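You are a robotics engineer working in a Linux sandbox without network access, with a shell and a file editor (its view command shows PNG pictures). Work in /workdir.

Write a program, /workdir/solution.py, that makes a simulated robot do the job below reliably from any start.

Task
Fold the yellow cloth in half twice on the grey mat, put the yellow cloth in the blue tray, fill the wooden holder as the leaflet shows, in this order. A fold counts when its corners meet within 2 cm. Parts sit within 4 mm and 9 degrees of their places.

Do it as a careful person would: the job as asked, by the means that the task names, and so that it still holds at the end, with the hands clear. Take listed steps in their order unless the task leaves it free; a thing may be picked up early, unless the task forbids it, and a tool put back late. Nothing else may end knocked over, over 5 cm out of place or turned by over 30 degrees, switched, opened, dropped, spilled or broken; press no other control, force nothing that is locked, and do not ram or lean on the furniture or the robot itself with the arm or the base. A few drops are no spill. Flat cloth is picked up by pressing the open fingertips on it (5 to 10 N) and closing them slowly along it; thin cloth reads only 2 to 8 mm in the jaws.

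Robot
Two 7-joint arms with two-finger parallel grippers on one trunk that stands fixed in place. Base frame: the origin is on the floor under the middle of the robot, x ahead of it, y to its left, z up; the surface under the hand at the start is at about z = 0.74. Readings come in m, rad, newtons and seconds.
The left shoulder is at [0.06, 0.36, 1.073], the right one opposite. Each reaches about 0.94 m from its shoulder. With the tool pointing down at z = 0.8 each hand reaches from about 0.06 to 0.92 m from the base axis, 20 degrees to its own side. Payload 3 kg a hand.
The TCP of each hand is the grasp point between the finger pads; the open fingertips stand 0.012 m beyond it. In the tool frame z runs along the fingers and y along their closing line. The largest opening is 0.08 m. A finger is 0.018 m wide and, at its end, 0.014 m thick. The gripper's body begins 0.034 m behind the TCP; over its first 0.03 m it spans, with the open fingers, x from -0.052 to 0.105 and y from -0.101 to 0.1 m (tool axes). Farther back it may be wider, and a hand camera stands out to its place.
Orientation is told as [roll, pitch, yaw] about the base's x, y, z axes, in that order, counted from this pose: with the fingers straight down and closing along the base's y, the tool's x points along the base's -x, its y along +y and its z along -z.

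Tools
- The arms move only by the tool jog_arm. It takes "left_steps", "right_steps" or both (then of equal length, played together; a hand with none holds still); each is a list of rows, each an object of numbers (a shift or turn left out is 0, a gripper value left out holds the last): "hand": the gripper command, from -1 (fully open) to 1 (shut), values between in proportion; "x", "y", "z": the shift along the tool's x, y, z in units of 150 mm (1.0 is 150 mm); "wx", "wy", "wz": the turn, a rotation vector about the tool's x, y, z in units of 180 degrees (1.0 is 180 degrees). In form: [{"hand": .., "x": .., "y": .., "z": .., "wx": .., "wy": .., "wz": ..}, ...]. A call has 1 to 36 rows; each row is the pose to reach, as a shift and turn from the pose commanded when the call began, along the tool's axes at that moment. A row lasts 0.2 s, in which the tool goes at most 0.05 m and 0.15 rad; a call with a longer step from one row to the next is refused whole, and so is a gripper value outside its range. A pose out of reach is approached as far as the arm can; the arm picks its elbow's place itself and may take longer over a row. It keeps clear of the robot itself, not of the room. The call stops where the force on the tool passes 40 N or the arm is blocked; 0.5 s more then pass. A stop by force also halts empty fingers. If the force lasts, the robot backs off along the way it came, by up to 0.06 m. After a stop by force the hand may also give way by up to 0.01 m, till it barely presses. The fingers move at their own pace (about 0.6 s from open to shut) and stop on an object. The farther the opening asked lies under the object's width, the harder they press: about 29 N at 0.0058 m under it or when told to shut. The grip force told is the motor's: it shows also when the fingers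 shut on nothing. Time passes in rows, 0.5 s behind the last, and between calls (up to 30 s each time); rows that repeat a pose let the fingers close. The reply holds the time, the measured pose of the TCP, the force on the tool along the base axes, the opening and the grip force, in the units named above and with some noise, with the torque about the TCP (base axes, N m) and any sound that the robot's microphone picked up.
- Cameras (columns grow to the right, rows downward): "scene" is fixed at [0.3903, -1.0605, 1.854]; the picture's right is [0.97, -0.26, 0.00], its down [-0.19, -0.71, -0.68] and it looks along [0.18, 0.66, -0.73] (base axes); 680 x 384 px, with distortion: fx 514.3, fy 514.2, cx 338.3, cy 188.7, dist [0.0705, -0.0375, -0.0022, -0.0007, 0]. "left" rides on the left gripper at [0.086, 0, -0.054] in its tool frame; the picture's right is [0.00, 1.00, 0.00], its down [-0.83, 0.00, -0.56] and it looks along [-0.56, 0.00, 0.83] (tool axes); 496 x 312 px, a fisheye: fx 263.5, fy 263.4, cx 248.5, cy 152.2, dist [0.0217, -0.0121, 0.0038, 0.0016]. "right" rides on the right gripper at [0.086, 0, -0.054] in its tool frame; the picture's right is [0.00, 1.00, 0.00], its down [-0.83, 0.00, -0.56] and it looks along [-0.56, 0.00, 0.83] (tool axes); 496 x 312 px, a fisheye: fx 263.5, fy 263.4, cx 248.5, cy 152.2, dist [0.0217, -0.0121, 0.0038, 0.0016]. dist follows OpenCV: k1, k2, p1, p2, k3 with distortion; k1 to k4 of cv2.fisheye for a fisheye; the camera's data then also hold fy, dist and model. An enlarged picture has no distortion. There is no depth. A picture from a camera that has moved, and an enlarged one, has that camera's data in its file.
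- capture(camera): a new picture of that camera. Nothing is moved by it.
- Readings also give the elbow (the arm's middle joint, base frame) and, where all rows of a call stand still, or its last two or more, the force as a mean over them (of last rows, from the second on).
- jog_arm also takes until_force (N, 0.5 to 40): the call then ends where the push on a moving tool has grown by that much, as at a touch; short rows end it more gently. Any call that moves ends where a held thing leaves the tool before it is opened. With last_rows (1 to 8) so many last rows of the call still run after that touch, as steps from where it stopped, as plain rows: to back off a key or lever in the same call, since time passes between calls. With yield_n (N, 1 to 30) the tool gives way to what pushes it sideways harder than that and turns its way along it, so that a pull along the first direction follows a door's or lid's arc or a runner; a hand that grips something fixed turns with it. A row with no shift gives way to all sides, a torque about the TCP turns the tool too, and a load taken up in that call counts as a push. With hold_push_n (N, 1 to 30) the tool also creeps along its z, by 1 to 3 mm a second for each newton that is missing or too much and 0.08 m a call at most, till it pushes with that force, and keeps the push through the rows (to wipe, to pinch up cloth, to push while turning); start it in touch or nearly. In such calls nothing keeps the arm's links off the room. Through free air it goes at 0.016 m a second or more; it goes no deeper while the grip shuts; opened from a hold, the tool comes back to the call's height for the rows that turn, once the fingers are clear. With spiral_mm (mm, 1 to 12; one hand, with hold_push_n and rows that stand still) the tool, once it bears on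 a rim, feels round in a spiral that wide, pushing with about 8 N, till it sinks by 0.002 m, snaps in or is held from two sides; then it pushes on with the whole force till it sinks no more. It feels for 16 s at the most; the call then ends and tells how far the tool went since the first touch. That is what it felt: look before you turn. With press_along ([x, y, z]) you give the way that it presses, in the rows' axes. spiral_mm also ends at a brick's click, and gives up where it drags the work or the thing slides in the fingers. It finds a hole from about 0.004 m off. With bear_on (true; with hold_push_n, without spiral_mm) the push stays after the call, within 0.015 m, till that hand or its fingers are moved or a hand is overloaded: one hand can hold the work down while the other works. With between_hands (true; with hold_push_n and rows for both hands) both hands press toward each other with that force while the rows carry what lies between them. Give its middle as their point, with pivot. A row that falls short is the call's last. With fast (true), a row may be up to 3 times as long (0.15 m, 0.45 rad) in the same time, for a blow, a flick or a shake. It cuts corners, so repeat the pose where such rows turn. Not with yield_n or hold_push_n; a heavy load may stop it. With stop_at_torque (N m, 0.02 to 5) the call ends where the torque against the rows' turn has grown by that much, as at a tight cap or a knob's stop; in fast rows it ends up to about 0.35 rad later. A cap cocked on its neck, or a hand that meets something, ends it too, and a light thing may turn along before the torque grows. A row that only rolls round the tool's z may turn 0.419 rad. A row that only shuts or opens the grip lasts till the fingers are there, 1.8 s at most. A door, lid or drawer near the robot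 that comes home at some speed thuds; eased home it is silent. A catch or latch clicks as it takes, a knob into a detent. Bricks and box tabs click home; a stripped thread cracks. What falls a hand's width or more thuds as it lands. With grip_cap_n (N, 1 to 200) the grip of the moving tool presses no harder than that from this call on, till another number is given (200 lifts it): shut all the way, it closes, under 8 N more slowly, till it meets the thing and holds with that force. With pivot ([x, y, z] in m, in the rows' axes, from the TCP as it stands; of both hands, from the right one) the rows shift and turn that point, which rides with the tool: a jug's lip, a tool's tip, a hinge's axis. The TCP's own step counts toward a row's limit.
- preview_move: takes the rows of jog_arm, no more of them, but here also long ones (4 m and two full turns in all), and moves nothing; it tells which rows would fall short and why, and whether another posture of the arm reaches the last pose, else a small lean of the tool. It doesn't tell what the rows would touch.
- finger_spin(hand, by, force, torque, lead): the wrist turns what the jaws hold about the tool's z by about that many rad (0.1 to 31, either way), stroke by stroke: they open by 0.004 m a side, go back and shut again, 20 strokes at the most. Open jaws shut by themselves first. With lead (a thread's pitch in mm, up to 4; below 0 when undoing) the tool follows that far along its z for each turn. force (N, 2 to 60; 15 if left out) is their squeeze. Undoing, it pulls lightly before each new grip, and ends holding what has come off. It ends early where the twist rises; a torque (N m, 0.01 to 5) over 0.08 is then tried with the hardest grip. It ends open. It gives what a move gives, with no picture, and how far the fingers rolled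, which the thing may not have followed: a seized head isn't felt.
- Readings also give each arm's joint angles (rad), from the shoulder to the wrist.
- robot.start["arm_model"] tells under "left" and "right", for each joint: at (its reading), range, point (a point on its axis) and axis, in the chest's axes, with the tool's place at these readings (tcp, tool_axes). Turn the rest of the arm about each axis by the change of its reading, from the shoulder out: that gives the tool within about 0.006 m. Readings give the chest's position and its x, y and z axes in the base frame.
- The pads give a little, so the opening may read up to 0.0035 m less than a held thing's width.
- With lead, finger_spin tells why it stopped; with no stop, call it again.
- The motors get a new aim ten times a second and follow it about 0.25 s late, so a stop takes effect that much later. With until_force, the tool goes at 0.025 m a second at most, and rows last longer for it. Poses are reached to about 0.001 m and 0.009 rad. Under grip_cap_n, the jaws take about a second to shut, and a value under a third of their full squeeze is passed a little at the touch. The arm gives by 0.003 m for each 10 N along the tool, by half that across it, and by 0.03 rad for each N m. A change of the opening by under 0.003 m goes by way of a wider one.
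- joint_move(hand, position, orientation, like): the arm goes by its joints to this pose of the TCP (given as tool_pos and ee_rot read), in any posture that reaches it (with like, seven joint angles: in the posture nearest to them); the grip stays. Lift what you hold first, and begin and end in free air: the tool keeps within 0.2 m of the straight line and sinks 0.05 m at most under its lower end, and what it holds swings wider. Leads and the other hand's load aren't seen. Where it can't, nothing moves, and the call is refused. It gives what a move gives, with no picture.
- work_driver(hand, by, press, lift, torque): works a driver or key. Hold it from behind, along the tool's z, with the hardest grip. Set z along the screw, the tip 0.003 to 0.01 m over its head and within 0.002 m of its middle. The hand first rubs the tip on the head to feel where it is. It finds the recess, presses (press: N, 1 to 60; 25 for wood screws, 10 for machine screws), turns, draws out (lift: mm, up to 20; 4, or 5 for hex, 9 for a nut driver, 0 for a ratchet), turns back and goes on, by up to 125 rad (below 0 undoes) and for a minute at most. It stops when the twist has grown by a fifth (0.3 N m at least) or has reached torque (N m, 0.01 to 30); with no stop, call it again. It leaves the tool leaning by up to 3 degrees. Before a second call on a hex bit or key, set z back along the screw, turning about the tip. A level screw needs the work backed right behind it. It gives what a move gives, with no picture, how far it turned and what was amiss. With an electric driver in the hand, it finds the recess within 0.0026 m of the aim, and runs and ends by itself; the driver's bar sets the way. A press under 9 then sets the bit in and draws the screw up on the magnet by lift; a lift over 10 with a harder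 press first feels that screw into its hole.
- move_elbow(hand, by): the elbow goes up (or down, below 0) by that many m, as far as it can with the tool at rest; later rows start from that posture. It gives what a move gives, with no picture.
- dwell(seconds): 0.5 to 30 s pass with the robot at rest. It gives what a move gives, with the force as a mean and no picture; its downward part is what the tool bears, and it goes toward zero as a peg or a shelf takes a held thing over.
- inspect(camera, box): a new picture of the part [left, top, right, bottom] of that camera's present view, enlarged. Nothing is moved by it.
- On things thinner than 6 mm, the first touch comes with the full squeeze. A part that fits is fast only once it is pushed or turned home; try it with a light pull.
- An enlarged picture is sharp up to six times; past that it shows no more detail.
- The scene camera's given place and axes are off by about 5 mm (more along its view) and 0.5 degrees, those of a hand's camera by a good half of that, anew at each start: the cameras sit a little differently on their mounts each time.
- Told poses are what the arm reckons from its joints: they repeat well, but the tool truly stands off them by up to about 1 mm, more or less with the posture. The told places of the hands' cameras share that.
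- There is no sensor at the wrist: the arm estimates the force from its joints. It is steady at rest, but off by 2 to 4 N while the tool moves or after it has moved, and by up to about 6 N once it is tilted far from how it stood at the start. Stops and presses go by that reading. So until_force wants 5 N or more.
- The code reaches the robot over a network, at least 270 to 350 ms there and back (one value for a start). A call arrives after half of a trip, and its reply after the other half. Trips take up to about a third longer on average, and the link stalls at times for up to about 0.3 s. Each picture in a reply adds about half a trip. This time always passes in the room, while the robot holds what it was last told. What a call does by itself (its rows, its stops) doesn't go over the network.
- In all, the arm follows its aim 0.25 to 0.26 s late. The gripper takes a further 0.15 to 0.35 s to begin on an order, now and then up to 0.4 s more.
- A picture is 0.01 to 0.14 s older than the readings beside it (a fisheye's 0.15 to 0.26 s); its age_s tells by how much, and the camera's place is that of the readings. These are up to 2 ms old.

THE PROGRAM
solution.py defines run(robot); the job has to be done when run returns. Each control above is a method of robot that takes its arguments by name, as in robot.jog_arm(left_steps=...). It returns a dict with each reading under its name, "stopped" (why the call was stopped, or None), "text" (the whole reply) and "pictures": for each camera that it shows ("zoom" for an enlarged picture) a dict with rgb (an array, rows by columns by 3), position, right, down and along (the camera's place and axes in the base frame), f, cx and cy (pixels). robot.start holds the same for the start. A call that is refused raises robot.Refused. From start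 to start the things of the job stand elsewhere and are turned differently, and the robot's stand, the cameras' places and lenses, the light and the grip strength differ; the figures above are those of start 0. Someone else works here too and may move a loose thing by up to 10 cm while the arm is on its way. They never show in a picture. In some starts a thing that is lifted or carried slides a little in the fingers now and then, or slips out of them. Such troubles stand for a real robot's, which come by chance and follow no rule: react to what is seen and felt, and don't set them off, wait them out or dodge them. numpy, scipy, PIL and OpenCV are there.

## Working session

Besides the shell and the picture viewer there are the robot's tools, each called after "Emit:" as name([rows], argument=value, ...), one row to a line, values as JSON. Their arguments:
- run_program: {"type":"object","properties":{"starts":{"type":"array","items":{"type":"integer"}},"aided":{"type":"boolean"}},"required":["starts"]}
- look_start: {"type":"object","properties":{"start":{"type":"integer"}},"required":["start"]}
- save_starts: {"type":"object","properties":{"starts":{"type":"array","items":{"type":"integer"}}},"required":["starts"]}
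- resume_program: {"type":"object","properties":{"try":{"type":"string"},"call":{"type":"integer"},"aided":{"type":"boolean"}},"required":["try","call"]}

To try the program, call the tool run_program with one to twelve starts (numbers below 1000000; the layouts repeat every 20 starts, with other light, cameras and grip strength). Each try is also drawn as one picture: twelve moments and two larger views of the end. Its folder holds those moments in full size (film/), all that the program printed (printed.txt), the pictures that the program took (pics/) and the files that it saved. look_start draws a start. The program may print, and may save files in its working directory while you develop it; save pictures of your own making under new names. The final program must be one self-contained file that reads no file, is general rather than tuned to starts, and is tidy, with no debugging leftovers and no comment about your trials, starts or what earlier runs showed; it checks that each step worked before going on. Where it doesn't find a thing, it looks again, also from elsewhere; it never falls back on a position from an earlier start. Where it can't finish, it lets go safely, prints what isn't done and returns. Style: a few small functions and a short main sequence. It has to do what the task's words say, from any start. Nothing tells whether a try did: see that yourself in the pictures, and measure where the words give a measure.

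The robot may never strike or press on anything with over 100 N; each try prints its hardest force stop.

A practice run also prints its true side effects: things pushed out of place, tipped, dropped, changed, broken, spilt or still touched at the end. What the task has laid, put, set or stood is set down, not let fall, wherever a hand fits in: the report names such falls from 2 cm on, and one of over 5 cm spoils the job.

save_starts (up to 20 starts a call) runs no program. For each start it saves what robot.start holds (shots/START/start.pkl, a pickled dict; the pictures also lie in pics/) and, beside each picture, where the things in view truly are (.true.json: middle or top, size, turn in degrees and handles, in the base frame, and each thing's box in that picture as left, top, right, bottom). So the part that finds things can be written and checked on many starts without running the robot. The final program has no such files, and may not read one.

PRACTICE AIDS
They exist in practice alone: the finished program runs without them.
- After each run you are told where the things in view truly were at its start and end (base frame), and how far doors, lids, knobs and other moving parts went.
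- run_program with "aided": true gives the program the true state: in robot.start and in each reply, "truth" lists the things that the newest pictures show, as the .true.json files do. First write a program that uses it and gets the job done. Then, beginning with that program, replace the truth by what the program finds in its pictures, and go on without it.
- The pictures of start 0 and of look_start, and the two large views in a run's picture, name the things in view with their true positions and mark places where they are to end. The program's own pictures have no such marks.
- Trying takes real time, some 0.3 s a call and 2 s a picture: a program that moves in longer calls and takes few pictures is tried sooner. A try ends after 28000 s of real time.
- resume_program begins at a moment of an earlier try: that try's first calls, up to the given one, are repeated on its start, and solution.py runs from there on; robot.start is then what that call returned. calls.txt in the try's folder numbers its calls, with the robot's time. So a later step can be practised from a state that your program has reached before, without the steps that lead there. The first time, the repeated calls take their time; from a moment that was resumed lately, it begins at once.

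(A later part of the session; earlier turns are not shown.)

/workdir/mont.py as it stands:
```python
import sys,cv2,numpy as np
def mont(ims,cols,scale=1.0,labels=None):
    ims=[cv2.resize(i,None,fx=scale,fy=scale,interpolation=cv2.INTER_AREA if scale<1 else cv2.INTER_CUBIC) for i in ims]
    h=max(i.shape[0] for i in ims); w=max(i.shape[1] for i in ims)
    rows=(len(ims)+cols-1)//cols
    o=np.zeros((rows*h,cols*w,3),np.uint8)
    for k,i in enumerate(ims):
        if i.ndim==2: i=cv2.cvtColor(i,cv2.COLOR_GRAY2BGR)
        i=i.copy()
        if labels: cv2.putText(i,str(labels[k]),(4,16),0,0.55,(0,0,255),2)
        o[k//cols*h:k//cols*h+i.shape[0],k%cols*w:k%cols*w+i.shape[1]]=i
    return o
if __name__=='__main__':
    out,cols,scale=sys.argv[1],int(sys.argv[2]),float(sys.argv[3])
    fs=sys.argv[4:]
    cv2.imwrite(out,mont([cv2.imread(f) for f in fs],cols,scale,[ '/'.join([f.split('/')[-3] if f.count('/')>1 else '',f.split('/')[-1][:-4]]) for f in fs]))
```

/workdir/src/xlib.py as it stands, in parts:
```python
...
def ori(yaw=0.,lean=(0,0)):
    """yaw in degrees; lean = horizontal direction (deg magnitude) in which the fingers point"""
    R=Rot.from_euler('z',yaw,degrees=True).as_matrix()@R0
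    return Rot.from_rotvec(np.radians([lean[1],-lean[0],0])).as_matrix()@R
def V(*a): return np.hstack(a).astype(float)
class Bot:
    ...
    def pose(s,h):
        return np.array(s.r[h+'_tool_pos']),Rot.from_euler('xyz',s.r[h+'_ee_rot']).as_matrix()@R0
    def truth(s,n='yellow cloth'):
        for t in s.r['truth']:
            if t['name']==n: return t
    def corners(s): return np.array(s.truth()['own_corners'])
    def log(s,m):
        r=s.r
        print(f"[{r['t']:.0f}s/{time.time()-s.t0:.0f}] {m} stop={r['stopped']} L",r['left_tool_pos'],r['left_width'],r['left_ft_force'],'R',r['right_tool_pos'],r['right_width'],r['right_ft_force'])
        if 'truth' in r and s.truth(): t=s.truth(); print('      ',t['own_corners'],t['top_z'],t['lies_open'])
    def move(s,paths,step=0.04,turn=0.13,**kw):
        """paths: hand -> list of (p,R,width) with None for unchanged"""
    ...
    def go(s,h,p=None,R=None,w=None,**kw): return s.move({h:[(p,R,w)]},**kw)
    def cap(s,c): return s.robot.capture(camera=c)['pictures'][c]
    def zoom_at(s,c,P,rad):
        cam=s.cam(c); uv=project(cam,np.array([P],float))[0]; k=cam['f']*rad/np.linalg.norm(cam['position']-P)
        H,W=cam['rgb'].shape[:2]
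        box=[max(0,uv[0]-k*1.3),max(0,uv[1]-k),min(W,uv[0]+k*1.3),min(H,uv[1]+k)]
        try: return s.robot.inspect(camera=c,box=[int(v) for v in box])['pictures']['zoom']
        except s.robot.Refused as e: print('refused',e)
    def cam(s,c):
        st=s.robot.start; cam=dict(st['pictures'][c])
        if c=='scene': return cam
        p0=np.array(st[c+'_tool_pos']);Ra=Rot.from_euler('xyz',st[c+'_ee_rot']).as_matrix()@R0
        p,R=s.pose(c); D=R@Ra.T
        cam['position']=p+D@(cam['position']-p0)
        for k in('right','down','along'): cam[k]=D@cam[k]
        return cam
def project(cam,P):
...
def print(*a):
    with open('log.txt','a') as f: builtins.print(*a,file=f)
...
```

View /workdir/v/a.png

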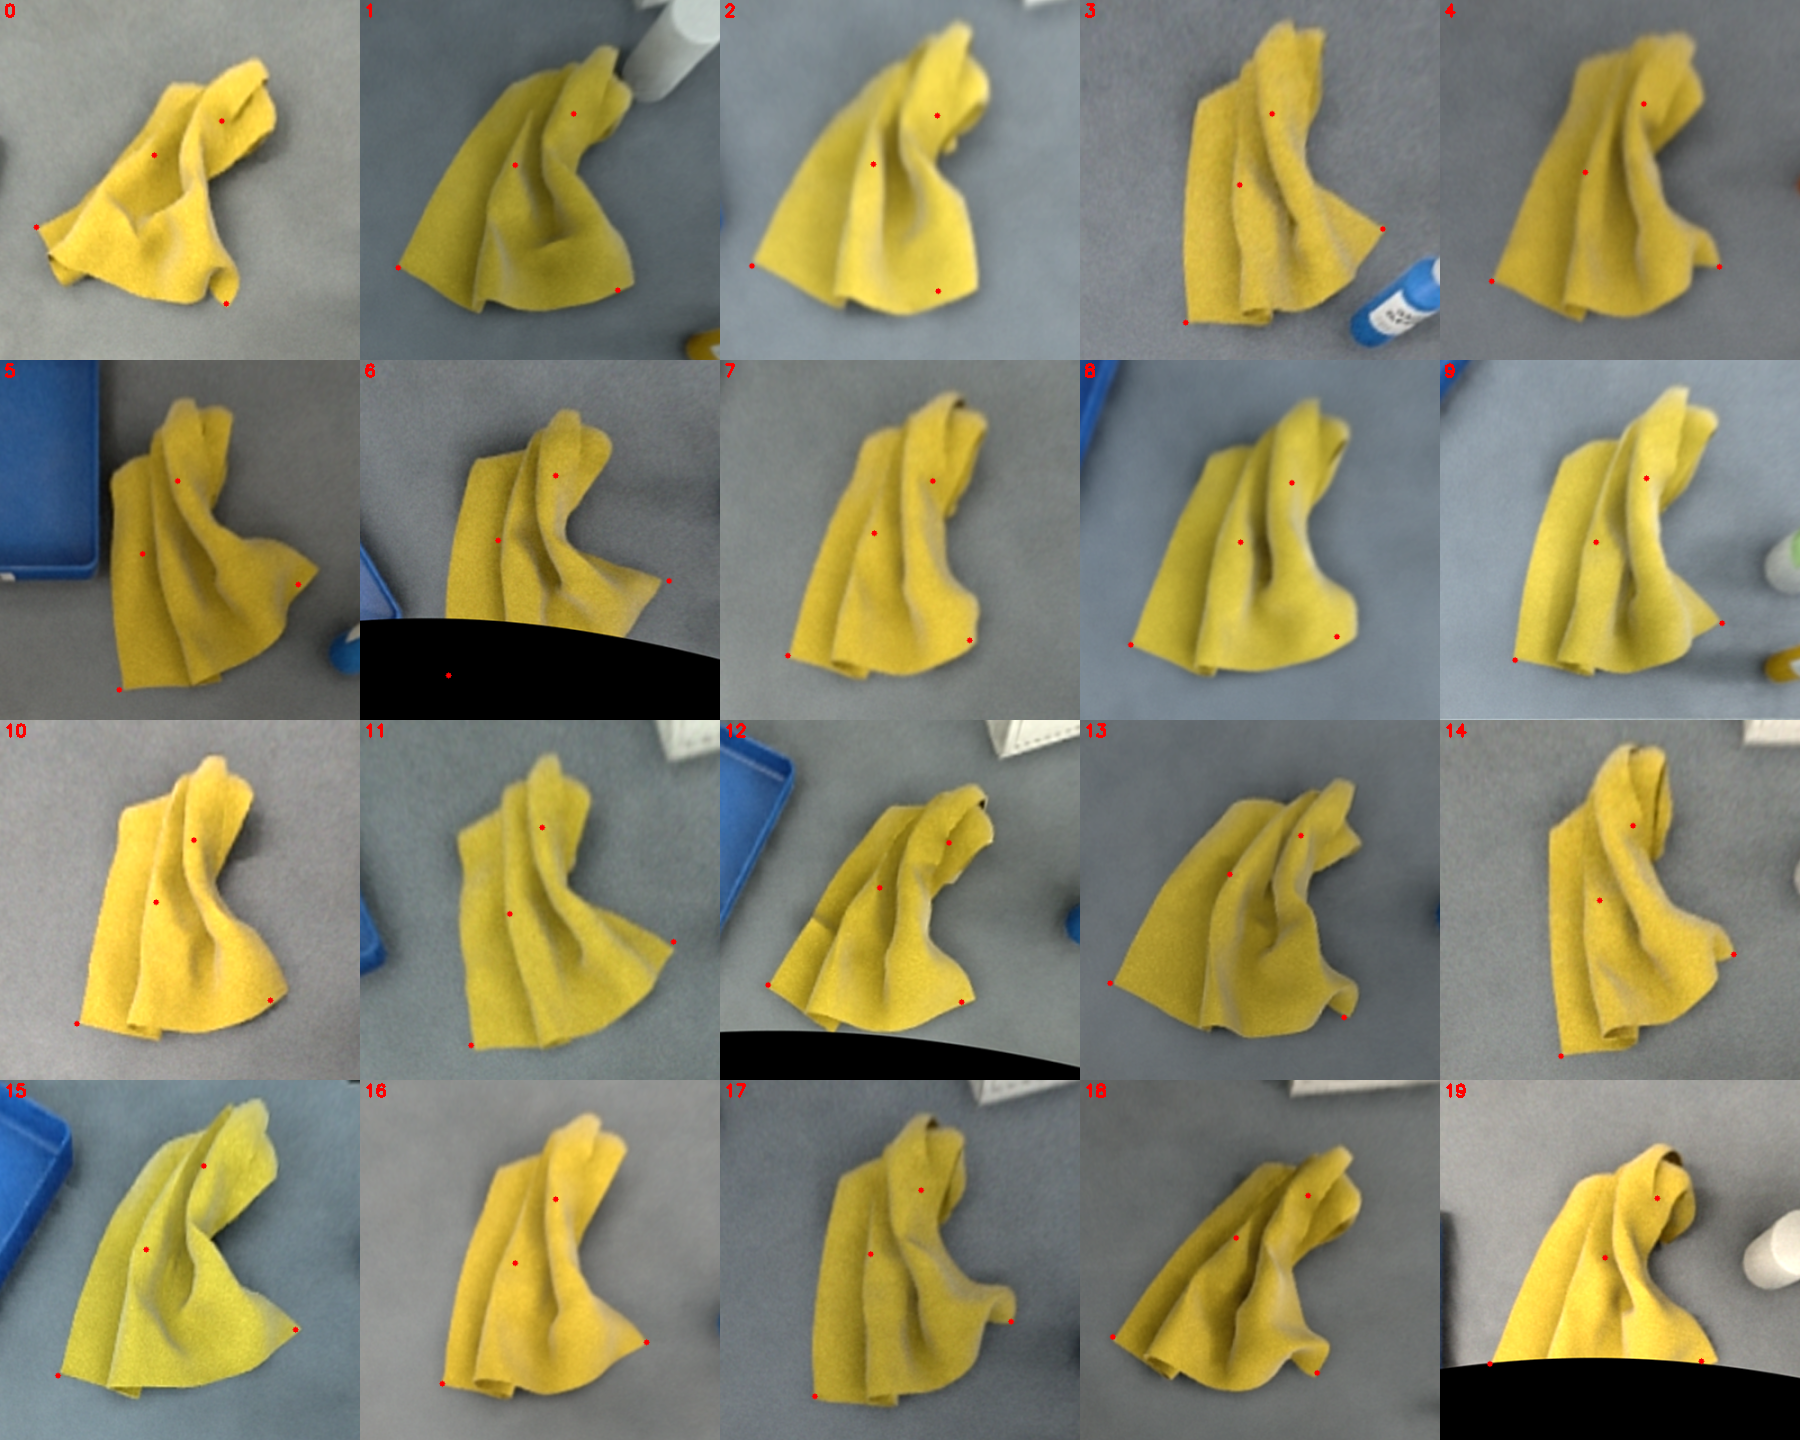

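```bash
cd /workdir; cat >> src/xlib.py <<'E'
LAY={(0.63,0.097):(0,.1),(0.545,0.014):(10,.09),(0.729,0.059):(8,.06),(0.607,-0.014):(16,.05),(0.652,0.016):(14,.08),(0.714,0.106):(7,.11),(0.791,0.09):(4,.15),(0.775,0.117):(2,.12)}
def unit(v): return v/np.linalg.norm(v)
def outline(cam,c):
    xs=c[0]+np.arange(0.17,-0.17,-0.001);ys=c[1]+np.arange(0.17,-0.17,-0.001)
    uv=project(cam,np.stack(np.broadcast_arrays(xs[:,None],ys[None],0.742),-1)).astype(np.float32)
    hsv=cv2.cvtColor(cv2.remap(cam['rgb'],uv[...,0],uv[...,1],cv2.INTER_LINEAR),cv2.COLOR_RGB2HSV)
    m=((hsv[...,0]>18)&(hsv[...,0]<35)&(hsv[...,1]>110)).astype(np.uint8)
    k=max(cv2.findContours(m,0,1)[0],key=len)[:,0]
    return np.c_[xs[k[:,1]],ys[k[:,0]]]
def yaw_for(d,near):
    a=np.degrees(np.arctan2(d[1],d[0]))-90
    return near+(a-near+90)%180-90
def edge_pinch(b,h,tip,d,near,w=0.04,gap=0.005,push=7,z=0.752):
    R=ori(yaw_for(d,near)); g=tip+d*(w/2-gap)
    b.move({h:[(V(g,0.86),R,w),(V(g,z+0.012),R,w)]})
    b.go(h,V(g,z-0.01),R,until_force=6,step=0.003)
    b.move({h:[(None,None,x) for x in list(np.linspace(w,0,9))[1:]+[0,0]]},hold_push_n=push)
    b.go(h,V(g,0.775),step=0.01)
    print('PINCH',h,w,b.r[h+'_width']); b.log('pinched')
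    b.zoom_at(h,b.pose(h)[0]-V(0,0,.01),0.04)
    return b.r[h+'_width']>0.0006
def top_look(b,c):
    b.move({'left':[(V(c[0]-0.0,c[1],0.98),ori(0,(-15,0)),0.08)],'right':[(V(b.pose('right')[0][0],min(b.pose('right')[0][1],c[1]-0.27),0.98),ori(0),0.08)]})
    b.move({'left':[(None,None,None)]})
    b.log('look'); return b.zoom_at('left',V(c,0.74),0.13)
E
sed -i 's/np.radians(\[lean\[1\],-lean\[0\],0\])/np.radians([lean[1],-lean[0],0])/' src/xlib.py
cat > src/e3.py <<'E'
def run(robot):
    b=Bot(robot); b.log('start')
    cen=np.array(b.truth()['centre'][:2]); lay,yc=LAY[tuple(cen)]
    x0=b.truth('grey mat')['top'][0]-0.34
    O=outline(robot.start['pictures']['left'],cen); C=b.corners()[:,:2]
    e=unit(C[3]-C[2]); n=V(e[1],-e[0])
    tipr=O[np.argmax(O@unit(-e-0.5*n))]; off=tipr-C[2]
    def two(pts,w,RL=None,RR=None,**kw):
        return b.move({'left':[(V(x,yc+w/2,z),RL,None) for x,z in pts],'right':[(V(x,yc-w/2,z),RR,None) for x,z in pts]},**kw)
    diag=lay in (10,8,0,2)
    def grab(il,ir,dl,dr,off,first):
        for k in range(3):
            c=b.corners()[il,:2]
            if diag or first: ok=edge_pinch(b,'left',c,dl,-135,0.04+.005*k)
            else: ok=edge_pinch(b,'left',c-e*.012,n,-90,0.035+.005*k)
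            if ok: break
        if first: b.go('left',b.pose('left')[0]+V(e*.05,0.01),ori(-90))
        for k in range(3):
            if edge_pinch(b,'right',b.corners()[ir,:2]+off,dr,-45,0.04+.005*k): break
    grab(3,2,unit(n-e*.8),unit(.5*n+e),off,True)
    xm=(b.pose('left')[0][0]+b.pose('right')[0][0])/2
    two([(xm+.03,1.0),(x0-0.04,1.0)],0.19,ori(-90),ori(-50),step=0.03); b.log('hang')
    two([(x0-0.04,1.0)],0.27,until_force=5,step=.004); b.log('stretch')
    w=b.pose('left')[0][1]-b.pose('right')[0][1]-0.01; print('W',w+.01)
    b.zoom_at('scene',V(x0,yc,0.88),0.2)
    two([(x0-0.04,0.905),(x0+0.17,0.905)],w,step=0.02); b.log('dragged')
    b.zoom_at('scene',V(x0+.1,yc,0.8),0.2)
    xf=min(x0+0.25,0.06+np.sqrt(.79**2-(yc-w/2+.36)**2))
    two([(xf,0.77)],w,step=0.015); b.log('laid')
    b.move({h:[(None,None,0.04)]*2+[(b.pose(h)[0]+V(0,0,.12),None,None)] for h in('left','right')})
    top_look(b,V(x0+.15,yc))
    C=b.corners()[:,:2]; e=unit(C[0]-C[1]); n=V(e[1],-e[0]); print('EDGE',np.linalg.norm(C[0]-C[1]))
    grab(0,1,unit(n-e),unit(n+e),0,False)
    RL=ori(-135 if diag else -90)
    two([(x0+.12,1.0),(x0-0.04,1.0)],0.21,RL,ori(-45),step=0.03); b.log('hang')
    two([(x0-0.04,1.0)],0.27,until_force=5,step=.004); b.log('stretch')
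    w=b.pose('left')[0][1]-b.pose('right')[0][1]-0.012; print('W',w+.012)
    two([(x0-0.04,0.905),(x0+0.165,0.905)],w,step=0.02); b.log('dragged')
    b.cap('left');b.cap('right')
    C=b.corners()[:,:2]; e=unit(C[3]-C[2]); n=V(e[1],-e[0]); m=(C[3]+C[2])/2; print('EDGE',np.linalg.norm(C[3]-C[2]))
    prof=[(.155,.10),(.10,.095),(.05,.06),(.015,.02),(.012,.006)]
    b.move({h:[(V(m+n*a+s*e*w/2,0.752+z),None,None) for a,z in prof] for h,s in(('left',1),('right',-1))},step=0.015); b.log('fold1')
    b.zoom_at('scene',V(x0+.1,yc,0.76),0.15)
    b.move({h:[(None,None,0.04)]*2 for h in('left','right')}); b.log('open')
    b.move({h:[(b.pose(h)[0]+V(0,0,.12),None,None)] for h in('left','right')},step=.02)
    top_look(b,V(x0+.12,yc))
    C=b.corners()[:,:2]; print('FOLD1',C[0]-C[3],C[1]-C[2])
    tip=(C[3]+C[0])/2+n*0.06; tgt=(C[2]+C[1])/2+n*.06
    tip=tip+e*abs((C[3]-C[0])@e)/2
    edge_pinch(b,'left',tip,-e,0,0.045,z=0.755)
    L=np.linalg.norm(tgt-tip)
    prof=[(L-.04,.05),(L-.09,.09),(L/2,.10),(.09,.09),(.05,.06),(.02,.03),(.012,.012)]
    b.move({'left':[(V(tgt+e*a,0.752+z),None,None) for a,z in prof]},step=0.015); b.log('fold2')
    b.zoom_at('left',b.pose('left')[0]-V(0,0,.01),0.06)
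    b.move({'left':[(None,None,0.045)]*2+[(b.pose('left')[0]+V(0,0,.12),None,None)]},step=.02)
    top_look(b,V(x0+.12,yc))
    C=b.corners(); print('FOLD2',C[3]-C[2],C[0]-C[2],C[1]-C[2])
    b.zoom_at('scene',V(x0+.1,yc-.06,0.76),0.1)
E
cat src/xlib.py src/e3.py > solution.py
```

```text
(no output)
```

Emit:
run_program(starts=[10,8,16,7], aided=true)

```text
start 10: the program ran to its end; ended at 147 s after 55 calls; force stops 1, the hardest at 40 N; side effects: none; picture: runs/006_start10/film.png
truly, at the start (base frame, m): yellow cloth middle [0.545, 0.014, 0.757], its own corners [[0.543, 0.035, 0.741], [0.598, 0.002, 0.741], [0.456, -0.066, 0.741], [0.435, 0.106, 0.741]], 31% lying open; grey mat top [0.73, 0.045, 0.74], turned -90.0 degrees; cloth tray top [0.653, 0.371, 0.744], turned -89.0 degrees; finger cot jar middle [0.489, -0.409, 0.769], turned -170.0 degrees; cleaner bottle middle [0.465, -0.264, 0.79], turned -43.0 degrees; oil bottle middle [0.421, -0.466, 0.787], turned 9.0 degrees; dusting brush middle [0.538, -0.341, 0.787], turned -114.0 degrees; deburring stone middle [0.567, -0.164, 0.777], turned -81.0 degrees; wooden holder middle [0.655, -0.285, 0.754], turned -90.0 degrees
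truly, at the end (base frame, m): yellow cloth middle [0.466, 0.004, 0.745], its own corners [[0.395, -0.079, 0.741], [0.398, -0.051, 0.744], [0.403, -0.057, 0.741], [0.411, -0.071, 0.763]], 28% lying open; grey mat top [0.73, 0.045, 0.74], turned -90.0 degrees; cloth tray top [0.653, 0.371, 0.744], turned -89.0 degrees; finger cot jar middle [0.489, -0.409, 0.769], turned -170.0 degrees; cleaner bottle middle [0.465, -0.264, 0.79], turned -43.0 degrees; oil bottle middle [0.421, -0.466, 0.787], turned 9.0 degrees; dusting brush middle [0.538, -0.341, 0.787], turned -114.0 degrees; deburring stone middle [0.567, -0.164, 0.777], turned -81.0 degrees; wooden holder middle [0.655, -0.285, 0.754], turned -90.0 degrees; blue tray middle [0.653, 0.371, 0.754], turned -89.0 degrees

start 8: the program ran to its end; ended at 144 s after 60 calls; force stops 0; side effects: none; picture: runs/006_start8/film.png
truly, at the start (base frame, m): yellow cloth middle [0.729, 0.059, 0.759], its own corners [[0.727, 0.076, 0.741], [0.78, 0.031, 0.741], [0.643, -0.009, 0.741], [0.636, 0.174, 0.742]], 32% lying open; grey mat top [0.88, -0.005, 0.74], turned -90.0 degrees; cloth tray top [0.856, 0.309, 0.744], turned -110.0 degrees; finger cot jar middle [0.745, -0.555, 0.769], turned 74.0 degrees; cleaner bottle middle [0.795, -0.193, 0.79], turned -109.0 degrees; oil bottle middle [0.703, -0.25, 0.787], turned -80.0 degrees; dusting brush middle [0.63, -0.351, 0.787], turned -70.0 degrees; deburring stone middle [0.635, -0.225, 0.777], turned -59.0 degrees; blue tray middle [0.856, 0.309, 0.754], turned -110.0 degrees; wooden holder middle [0.805, -0.335, 0.754], turned -90.0 degrees
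truly, at the end (base frame, m): yellow cloth middle [0.689, -0.049, 0.751], its own corners [[0.663, -0.022, 0.768], [0.642, -0.086, 0.741], [0.656, -0.135, 0.741], [0.705, 0.003, 0.741]], 23% lying open; grey mat top [0.88, -0.005, 0.74], turned -90.0 degrees; cloth tray top [0.856, 0.309, 0.744], turned -110.0 degrees; finger cot jar middle [0.745, -0.555, 0.769], turned 74.0 degrees; cleaner bottle middle [0.795, -0.193, 0.79], turned -109.0 degrees; oil bottle middle [0.703, -0.25, 0.787], turned -80.0 degrees; dusting brush middle [0.63, -0.351, 0.787], turned -70.0 degrees; deburring stone middle [0.635, -0.225, 0.777], turned -59.0 degrees; wooden holder middle [0.805, -0.335, 0.754], turned -90.0 degrees; blue tray middle [0.856, 0.309, 0.754], turned -110.0 degrees

start 16: the program ran to its end; ended at 134 s after 55 calls; force stops 0; side effects: none; picture: runs/006_start16/film.png
truly, at the start (base frame, m): yellow cloth middle [0.607, -0.014, 0.756], its own corners [[0.604, 0.008, 0.741], [0.661, -0.028, 0.741], [0.534, -0.109, 0.741], [0.497, 0.073, 0.742]], 29% lying open; grey mat top [0.78, -0.005, 0.74], turned -90.0 degrees; cloth tray top [0.63, 0.327, 0.744], turned -78.0 degrees; finger cot jar middle [0.653, -0.475, 0.769], turned 14.0 degrees; cleaner bottle middle [0.552, -0.192, 0.79], turned -171.0 degrees; oil bottle middle [0.464, -0.518, 0.787], turned 0.0 degrees; dusting brush middle [0.614, -0.318, 0.787], turned -117.0 degrees; deburring stone middle [0.51, -0.255, 0.777], turned -47.0 degrees; blue tray middle [0.63, 0.327, 0.754], turned -78.0 degrees; wooden holder middle [0.705, -0.335, 0.754], turned -90.0 degrees
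truly, at the end (base frame, m): yellow cloth middle [0.578, -0.047, 0.749], its own corners [[0.598, -0.008, 0.76], [0.539, -0.13, 0.741], [0.566, -0.15, 0.741], [0.54, 0.035, 0.756]], 28% lying open; grey mat top [0.78, -0.005, 0.74], turned -90.0 degrees; cloth tray top [0.63, 0.327, 0.744], turned -78.0 degrees; finger cot jar middle [0.653, -0.475, 0.769], turned 14.0 degrees; cleaner bottle middle [0.552, -0.192, 0.79], turned -171.0 degrees; oil bottle middle [0.464, -0.518, 0.787], turned 0.0 degrees; dusting brush middle [0.614, -0.318, 0.787], turned -117.0 degrees; deburring stone middle [0.51, -0.255, 0.777], turned -47.0 degrees; wooden holder middle [0.705, -0.335, 0.754], turned -90.0 degrees; blue tray middle [0.63, 0.327, 0.754], turned -78.0 degrees; leaflet middle [0.959, -0.303, 0.873], turned -84.0 degrees

start 7: the program ran to its end; ended at 130 s after 55 calls; force stops 0; side effects: none; picture: runs/006_start7/film.png
truly, at the start (base frame, m): yellow cloth middle [0.714, 0.106, 0.758], its own corners [[0.72, 0.129, 0.743], [0.766, 0.077, 0.741], [0.625, 0.044, 0.741], [0.611, 0.206, 0.742]], 29% lying open; grey mat top [0.88, 0.045, 0.74], turned -90.0 degrees; cloth tray top [0.828, 0.415, 0.744], turned -122.0 degrees; finger cot jar middle [0.589, -0.444, 0.769], turned 74.0 degrees; cleaner bottle middle [0.813, -0.14, 0.79], turned 68.0 degrees; oil bottle middle [0.731, -0.443, 0.787], turned 56.0 degrees; dusting brush middle [0.674, -0.264, 0.787], turned -123.0 degrees; deburring stone middle [0.719, -0.153, 0.777], turned -35.0 degrees
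truly, at the end (base frame, m): yellow cloth middle [0.682, -0.03, 0.753], its own corners [[0.582, 0.005, 0.749], [0.652, -0.084, 0.746], [0.655, -0.051, 0.745], [0.747, 0.032, 0.749]], 28% lying open; grey mat top [0.88, 0.045, 0.74], turned -90.0 degrees; cloth tray top [0.828, 0.415, 0.744], turned -122.0 degrees; finger cot jar middle [0.589, -0.444, 0.769], turned 74.0 degrees; cleaner bottle middle [0.813, -0.14, 0.79], turned 68.0 degrees; oil bottle middle [0.731, -0.443, 0.787], turned 56.0 degrees; dusting brush middle [0.674, -0.264, 0.787], turned -123.0 degrees; deburring stone middle [0.719, -0.153, 0.777], turned -35.0 degrees; wooden holder middle [0.805, -0.285, 0.754], turned -90.0 degrees; blue tray middle [0.828, 0.415, 0.754], turned -122.0 degrees; leaflet middle [1.049, -0.161, 0.873], turned -88.0 degrees
```

```bash
cd /workdir; for d in runs/006*; do echo $d; grep -E '^(PINCH|W |EDGE|FOLD|STOP)' $d/log.txt | grep -v 'as much as was asked' | cut -c1-200; done
```

```text
runs/006_start10
PINCH left 0.04 0.0027
PINCH right 0.04 0.0027
W 0.2562
EDGE 0.29500677958311405
STOP stopped in row 10 (left hand): the force on the tool passed its limit at 40 N (the readings are from after the stop); the commanded pose is now the measured one
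PINCH left 0.04 0.002
PINCH right 0.04 0.0034
W 0.259
EDGE 0.29117177060972105
FOLD1 [-0.004 -0.009] [0.002 0.017]
PINCH left 0.045 0.0062
FOLD2 [ 0.008 -0.014  0.022] [-0.008 -0.022  0.   ] [-0.005  0.006  0.003]
runs/006_start16
PINCH left 0.04 0.0027
PINCH right 0.04 0.0021
W 0.2685
EDGE 0.29286515668477875
PINCH left 0.035 0.0017
PINCH right 0.04 0.0027
W 0.2697
EDGE 0.2891107054399751
FOLD1 [-0.001  0.023] [-0.024  0.031]
PINCH left 0.045 0.0018
FOLD2 [-0.026  0.185  0.015] [0.032 0.142 0.019] [-0.027  0.02   0.   ]
runs/006_start7
PINCH left 0.04 0.0023
PINCH right 0.04 0.0023
W 0.269
EDGE 0.24664144015148792
STOP stopped in row 5 (left hand): the held thing left the tool; the commanded pose is now the measured one
PINCH left 0.035 0.0131
PINCH right 0.04 0.0023
W 0.2698
EDGE 0.12306502346320826
FOLD1 [-0.098 -0.13 ] [-0.001 -0.034]
PINCH left 0.045 0.0018
FOLD2 [0.092 0.083 0.004] [-0.073  0.056  0.004] [-0.003 -0.033  0.001]
runs/006_start8
PINCH left 0.04 0.0022
PINCH right 0.04 0.0
PINCH right 0.045 0.0019
W 0.2698
EDGE 0.25005999280172747
PINCH left 0.04 0.0019
PINCH right 0.04 0.0022
W 0.2271
EDGE 0.2570175091311874
FOLD1 [-0.025 -0.034] [-0.003  0.05 ]
PINCH left 0.045 0.0031
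FOLD2 [0.049 0.138 0.   ] [0.007 0.113 0.027] [-0.014  0.049  0.   ]
```

```bash
cd /workdir; for s in 10 8; do ls runs/006_start$s/pics/*.png | xargs -n1 basename | tr '\n' ' '; echo; done; grep -A1 -E 'stretch|dragged|laid|fold1|open|look' runs/006_start10/log.txt | cut -c1-330 | sed 's/stopped in row.*as the tool got/UF/' | grep -v '^--'; python3 mont.py v/a.png 6 0.52 $(ls runs/006_start10/pics/*.png | sed -n '4,30p')
```

```text
000_left.png 000_right.png 000_scene.png 007_zoom.png 015_zoom.png 019_zoom.png 022_zoom.png 028_zoom.png 035_zoom.png 042_zoom.png 048_left.png 049_right.png 051_zoom.png 058_zoom.png 064_zoom.png 067_zoom.png 071_zoom.png 072_zoom.png 
000_left.png 000_right.png 000_scene.png 007_zoom.png 015_zoom.png 021_zoom.png 025_zoom.png 028_zoom.png 035_zoom.png 042_zoom.png 049_zoom.png 055_left.png 056_right.png 059_zoom.png 065_zoom.png 071_zoom.png 074_zoom.png 078_zoom.png 080_zoom.png 
[44s/103] stretch stop=UF L [0.3496, 0.2177, 1.0008] 0.0027 [-0.1, 1.8, -1.2] R [0.3506, -0.0385, 0.9993] 0.0027 [0.4, 0.5, -2.2]
       [[0.377, 0.176, 0.741], [0.398, -0.059, 0.741], [0.339, -0.026, 0.99], [0.349, 0.218, 0.99]] 1.001 0.27
[49s/115] dragged stop=None L [0.5595, 0.2134, 0.9042] 0.0027 [-1.0, 1.2, -0.9] R [0.5596, -0.0336, 0.9049] 0.0027 [0.1, 0.1, -1.1]
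       [[0.362, 0.235, 0.72], [0.364, -0.058, 0.721], [0.548, -0.021, 0.896], [0.56, 0.213, 0.893]] 0.905 0.64
[52s/124] laid stop=None L [0.6414, 0.2139, 0.7708] 0.0027 [-1.2, 1.7, 0.0] R [0.6396, -0.0325, 0.771] 0.0027 [-0.9, 0.4, 0.1]
       [[0.375, 0.234, 0.744], [0.377, -0.061, 0.748], [0.628, -0.02, 0.762], [0.641, 0.214, 0.76]] 0.771 0.89
[59s/133] look stop=None L [0.5409, 0.09, 0.9806] 0.0797 [-0.6, 1.1, 0.3] R [0.6398, -0.1803, 0.9804] 0.0797 [-1.2, -1.3, -0.2]
       [[0.375, 0.234, 0.745], [0.377, -0.061, 0.749], [0.662, -0.034, 0.763], [0.63, 0.223, 0.743]] 0.768 0.9
[98s/211] stretch stop=UF L [0.3495, 0.2194, 1.0011] 0.002 [0.4, -1.9, 0.9] R [0.3503, -0.0396, 1.0013] 0.0022 [0.5, 2.2, -1.7]
       [[0.351, 0.22, 1.009], [0.348, -0.038, 0.993], [0.439, -0.032, 0.751], [0.387, 0.235, 0.75]] 1.009 0.27
[102s/221] dragged stop=None L [0.5549, 0.2134, 0.9043] 0.002 [-1.2, 0.7, -0.4] R [0.5544, -0.0349, 0.9042] 0.0022 [-0.8, -1.2, -1.5]
       [[0.556, 0.214, 0.912], [0.552, -0.033, 0.896], [0.402, -0.064, 0.745], [0.392, 0.227, 0.741]] 0.912 0.6
[107s/238] fold1 stop=None L [0.4045, 0.2064, 0.7575] 0.002 [-0.6, 1.0, 1.2] R [0.415, -0.0411, 0.7618] 0.0022 [0.0, -5.5, 9.9]
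       [[0.406, 0.207, 0.766], [0.413, -0.039, 0.754], [0.402, -0.066, 0.741], [0.393, 0.227, 0.741]] 0.766 0.49
[110s/248] open stop=None L [0.4047, 0.2063, 0.7577] 0.0399 [0.0, 0.5, 0.0] R [0.4152, -0.0414, 0.7634] 0.0403 [-0.3, -0.4, -1.9]
       [[0.39, 0.217, 0.763], [0.404, -0.049, 0.755], [0.402, -0.066, 0.741], [0.393, 0.227, 0.741]] 0.763 0.5
[118s/255] look stop=None L [0.5094, 0.0894, 0.9801] 0.0799 [-1.0, 0.9, -0.5] R [0.4142, -0.1801, 0.98] 0.0799 [-0.4, -1.3, -0.1]
       [[0.389, 0.218, 0.762], [0.404, -0.049, 0.755], [0.402, -0.066, 0.741], [0.393, 0.227, 0.741]] 0.762 0.5
[146s/320] look stop=None L [0.5102, 0.0903, 0.9794] 0.0799 [-1.0, 0.3, -0.8] R [0.4141, -0.1799, 0.98] 0.0799 [-0.4, 0.4, -0.9]
       [[0.395, -0.079, 0.741], [0.398, -0.051, 0.744], [0.403, -0.057, 0.741], [0.411, -0.071, 0.763]] 0.767 0.28
```

View /workdir/v/a.png

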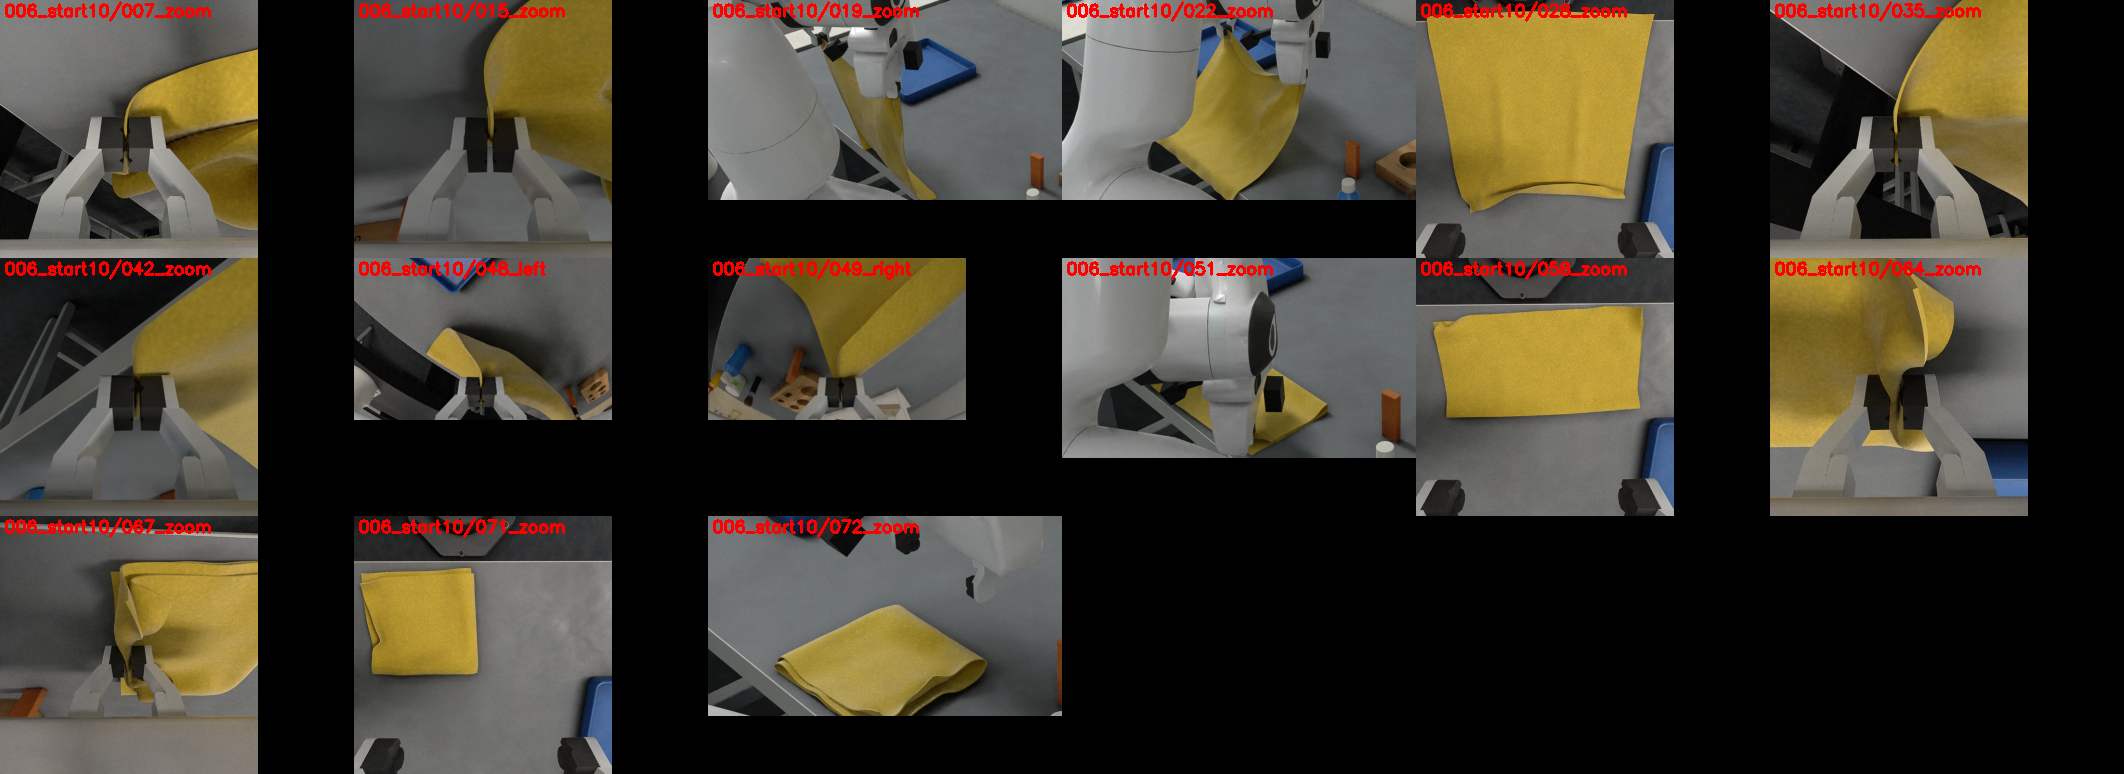

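```bash
cd /workdir; python3 mont.py v/a.png 8 0.42 $(for s in 8 16 7; do ls runs/006_start$s/pics/*zoom.png | tail -n 11 | sed -n '1p;3,5p;7,10p'; done);  python3 mont.py v/b.png 3 1.3 runs/006_start10/pics/0{28,58,71}_zoom.png; for s in 8 7; do grep -A1 -E 'stretch|dragged|laid' runs/006_start$s/log.txt | cut -c1-330 | sed 's/stopped in row.*as the tool got/UF/' | grep -v '^--' | head -10; done
```

```text
[45s/110] stretch stop=None L [0.4986, 0.1946, 1.0004] 0.0022 [-0.9, -1.0, 0.1] R [0.4997, -0.0752, 1.0004] 0.0019 [-0.6, 2.1, 1.9]
       [[0.533, 0.144, 0.741], [0.56, -0.085, 0.741], [0.492, -0.066, 0.987], [0.492, 0.186, 0.977]] 1.0 0.3
[49s/121] dragged stop=None L [0.7097, 0.1897, 0.9048] 0.0022 [-2.3, 0.0, 0.2] R [0.7099, -0.0702, 0.9052] 0.0019 [-1.3, 1.2, 1.4]
       [[0.555, 0.16, 0.766], [0.595, -0.084, 0.741], [0.702, -0.061, 0.892], [0.703, 0.181, 0.881]] 0.904 0.51
[52s/130] laid stop=None L [0.7903, 0.1896, 0.77] 0.0022 [-2.1, -0.4, 1.1] R [0.79, -0.0705, 0.7704] 0.0019 [-0.1, 0.5, 0.9]
       [[0.557, 0.163, 0.766], [0.596, -0.084, 0.741], [0.783, -0.062, 0.757], [0.784, 0.181, 0.746]] 0.771 0.77
[98s/234] stretch stop=UF L [0.5006, 0.1744, 1.0001] 0.0019 [-1.9, -3.7, -1.2] R [0.4997, -0.0527, 1.0005] 0.0024 [1.2, 4.3, 1.6]
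       [[0.489, 0.163, 1.012], [0.472, -0.038, 0.934], [0.532, -0.103, 0.804], [0.588, 0.129, 0.778]] 1.016 0.19
[102s/245] dragged stop=None L [0.7052, 0.168, 0.9062] 0.0019 [-1.1, -1.5, -1.4] R [0.7053, -0.0483, 0.9052] 0.0022 [-1.2, 0.8, -0.2]
       [[0.694, 0.156, 0.918], [0.676, -0.04, 0.838], [0.633, -0.109, 0.741], [0.636, 0.148, 0.741]] 0.923 0.39
[35s/73] stretch stop=None L [0.5001, 0.2441, 1.001] 0.0023 [1.0, -1.9, 0.4] R [0.4999, -0.0249, 1.0005] 0.0023 [1.0, 1.3, -0.1]
       [[0.529, 0.194, 0.741], [0.558, -0.037, 0.741], [0.499, -0.024, 0.988], [0.499, 0.244, 0.989]] 1.002 0.28
[40s/87] dragged stop=None L [0.7101, 0.2398, 0.9049] 0.0023 [0.9, 1.1, 0.6] R [0.7091, -0.0208, 0.905] 0.0023 [-0.4, -0.1, 1.2]
       [[0.57, 0.218, 0.77], [0.605, -0.026, 0.741], [0.708, -0.02, 0.892], [0.709, 0.24, 0.893]] 0.906 0.48
[43s/96] laid stop=None L [0.7736, 0.2391, 0.7703] 0.0023 [0.7, 0.4, 1.3] R [0.7732, -0.0204, 0.7705] 0.0023 [-0.4, 0.0, -1.0]
       [[0.569, 0.219, 0.769], [0.605, -0.025, 0.741], [0.772, -0.02, 0.758], [0.773, 0.239, 0.758]] 0.772 0.74
[79s/162] stretch stop=None L [0.5002, 0.2449, 1.0004] 0.0131 [1.0, -1.5, -0.5] R [0.5007, -0.0249, 1.0002] 0.0023 [0.7, -0.4, -0.7]
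       [[0.443, -0.03, 0.752], [0.48, -0.024, 0.949], [0.459, -0.082, 0.802], [0.586, 0.067, 0.765]] 0.997 0.28
[84s/172] dragged stop=None L [0.7052, 0.2383, 0.9055] 0.0131 [1.2, -1.7, -0.5] R [0.7044, -0.019, 0.9059] 0.0023 [-0.9, -1.1, -0.2]
       [[0.519, -0.052, 0.749], [0.673, -0.019, 0.856], [0.614, -0.047, 0.749], [0.61, 0.076, 0.774]] 0.903 0.31
```

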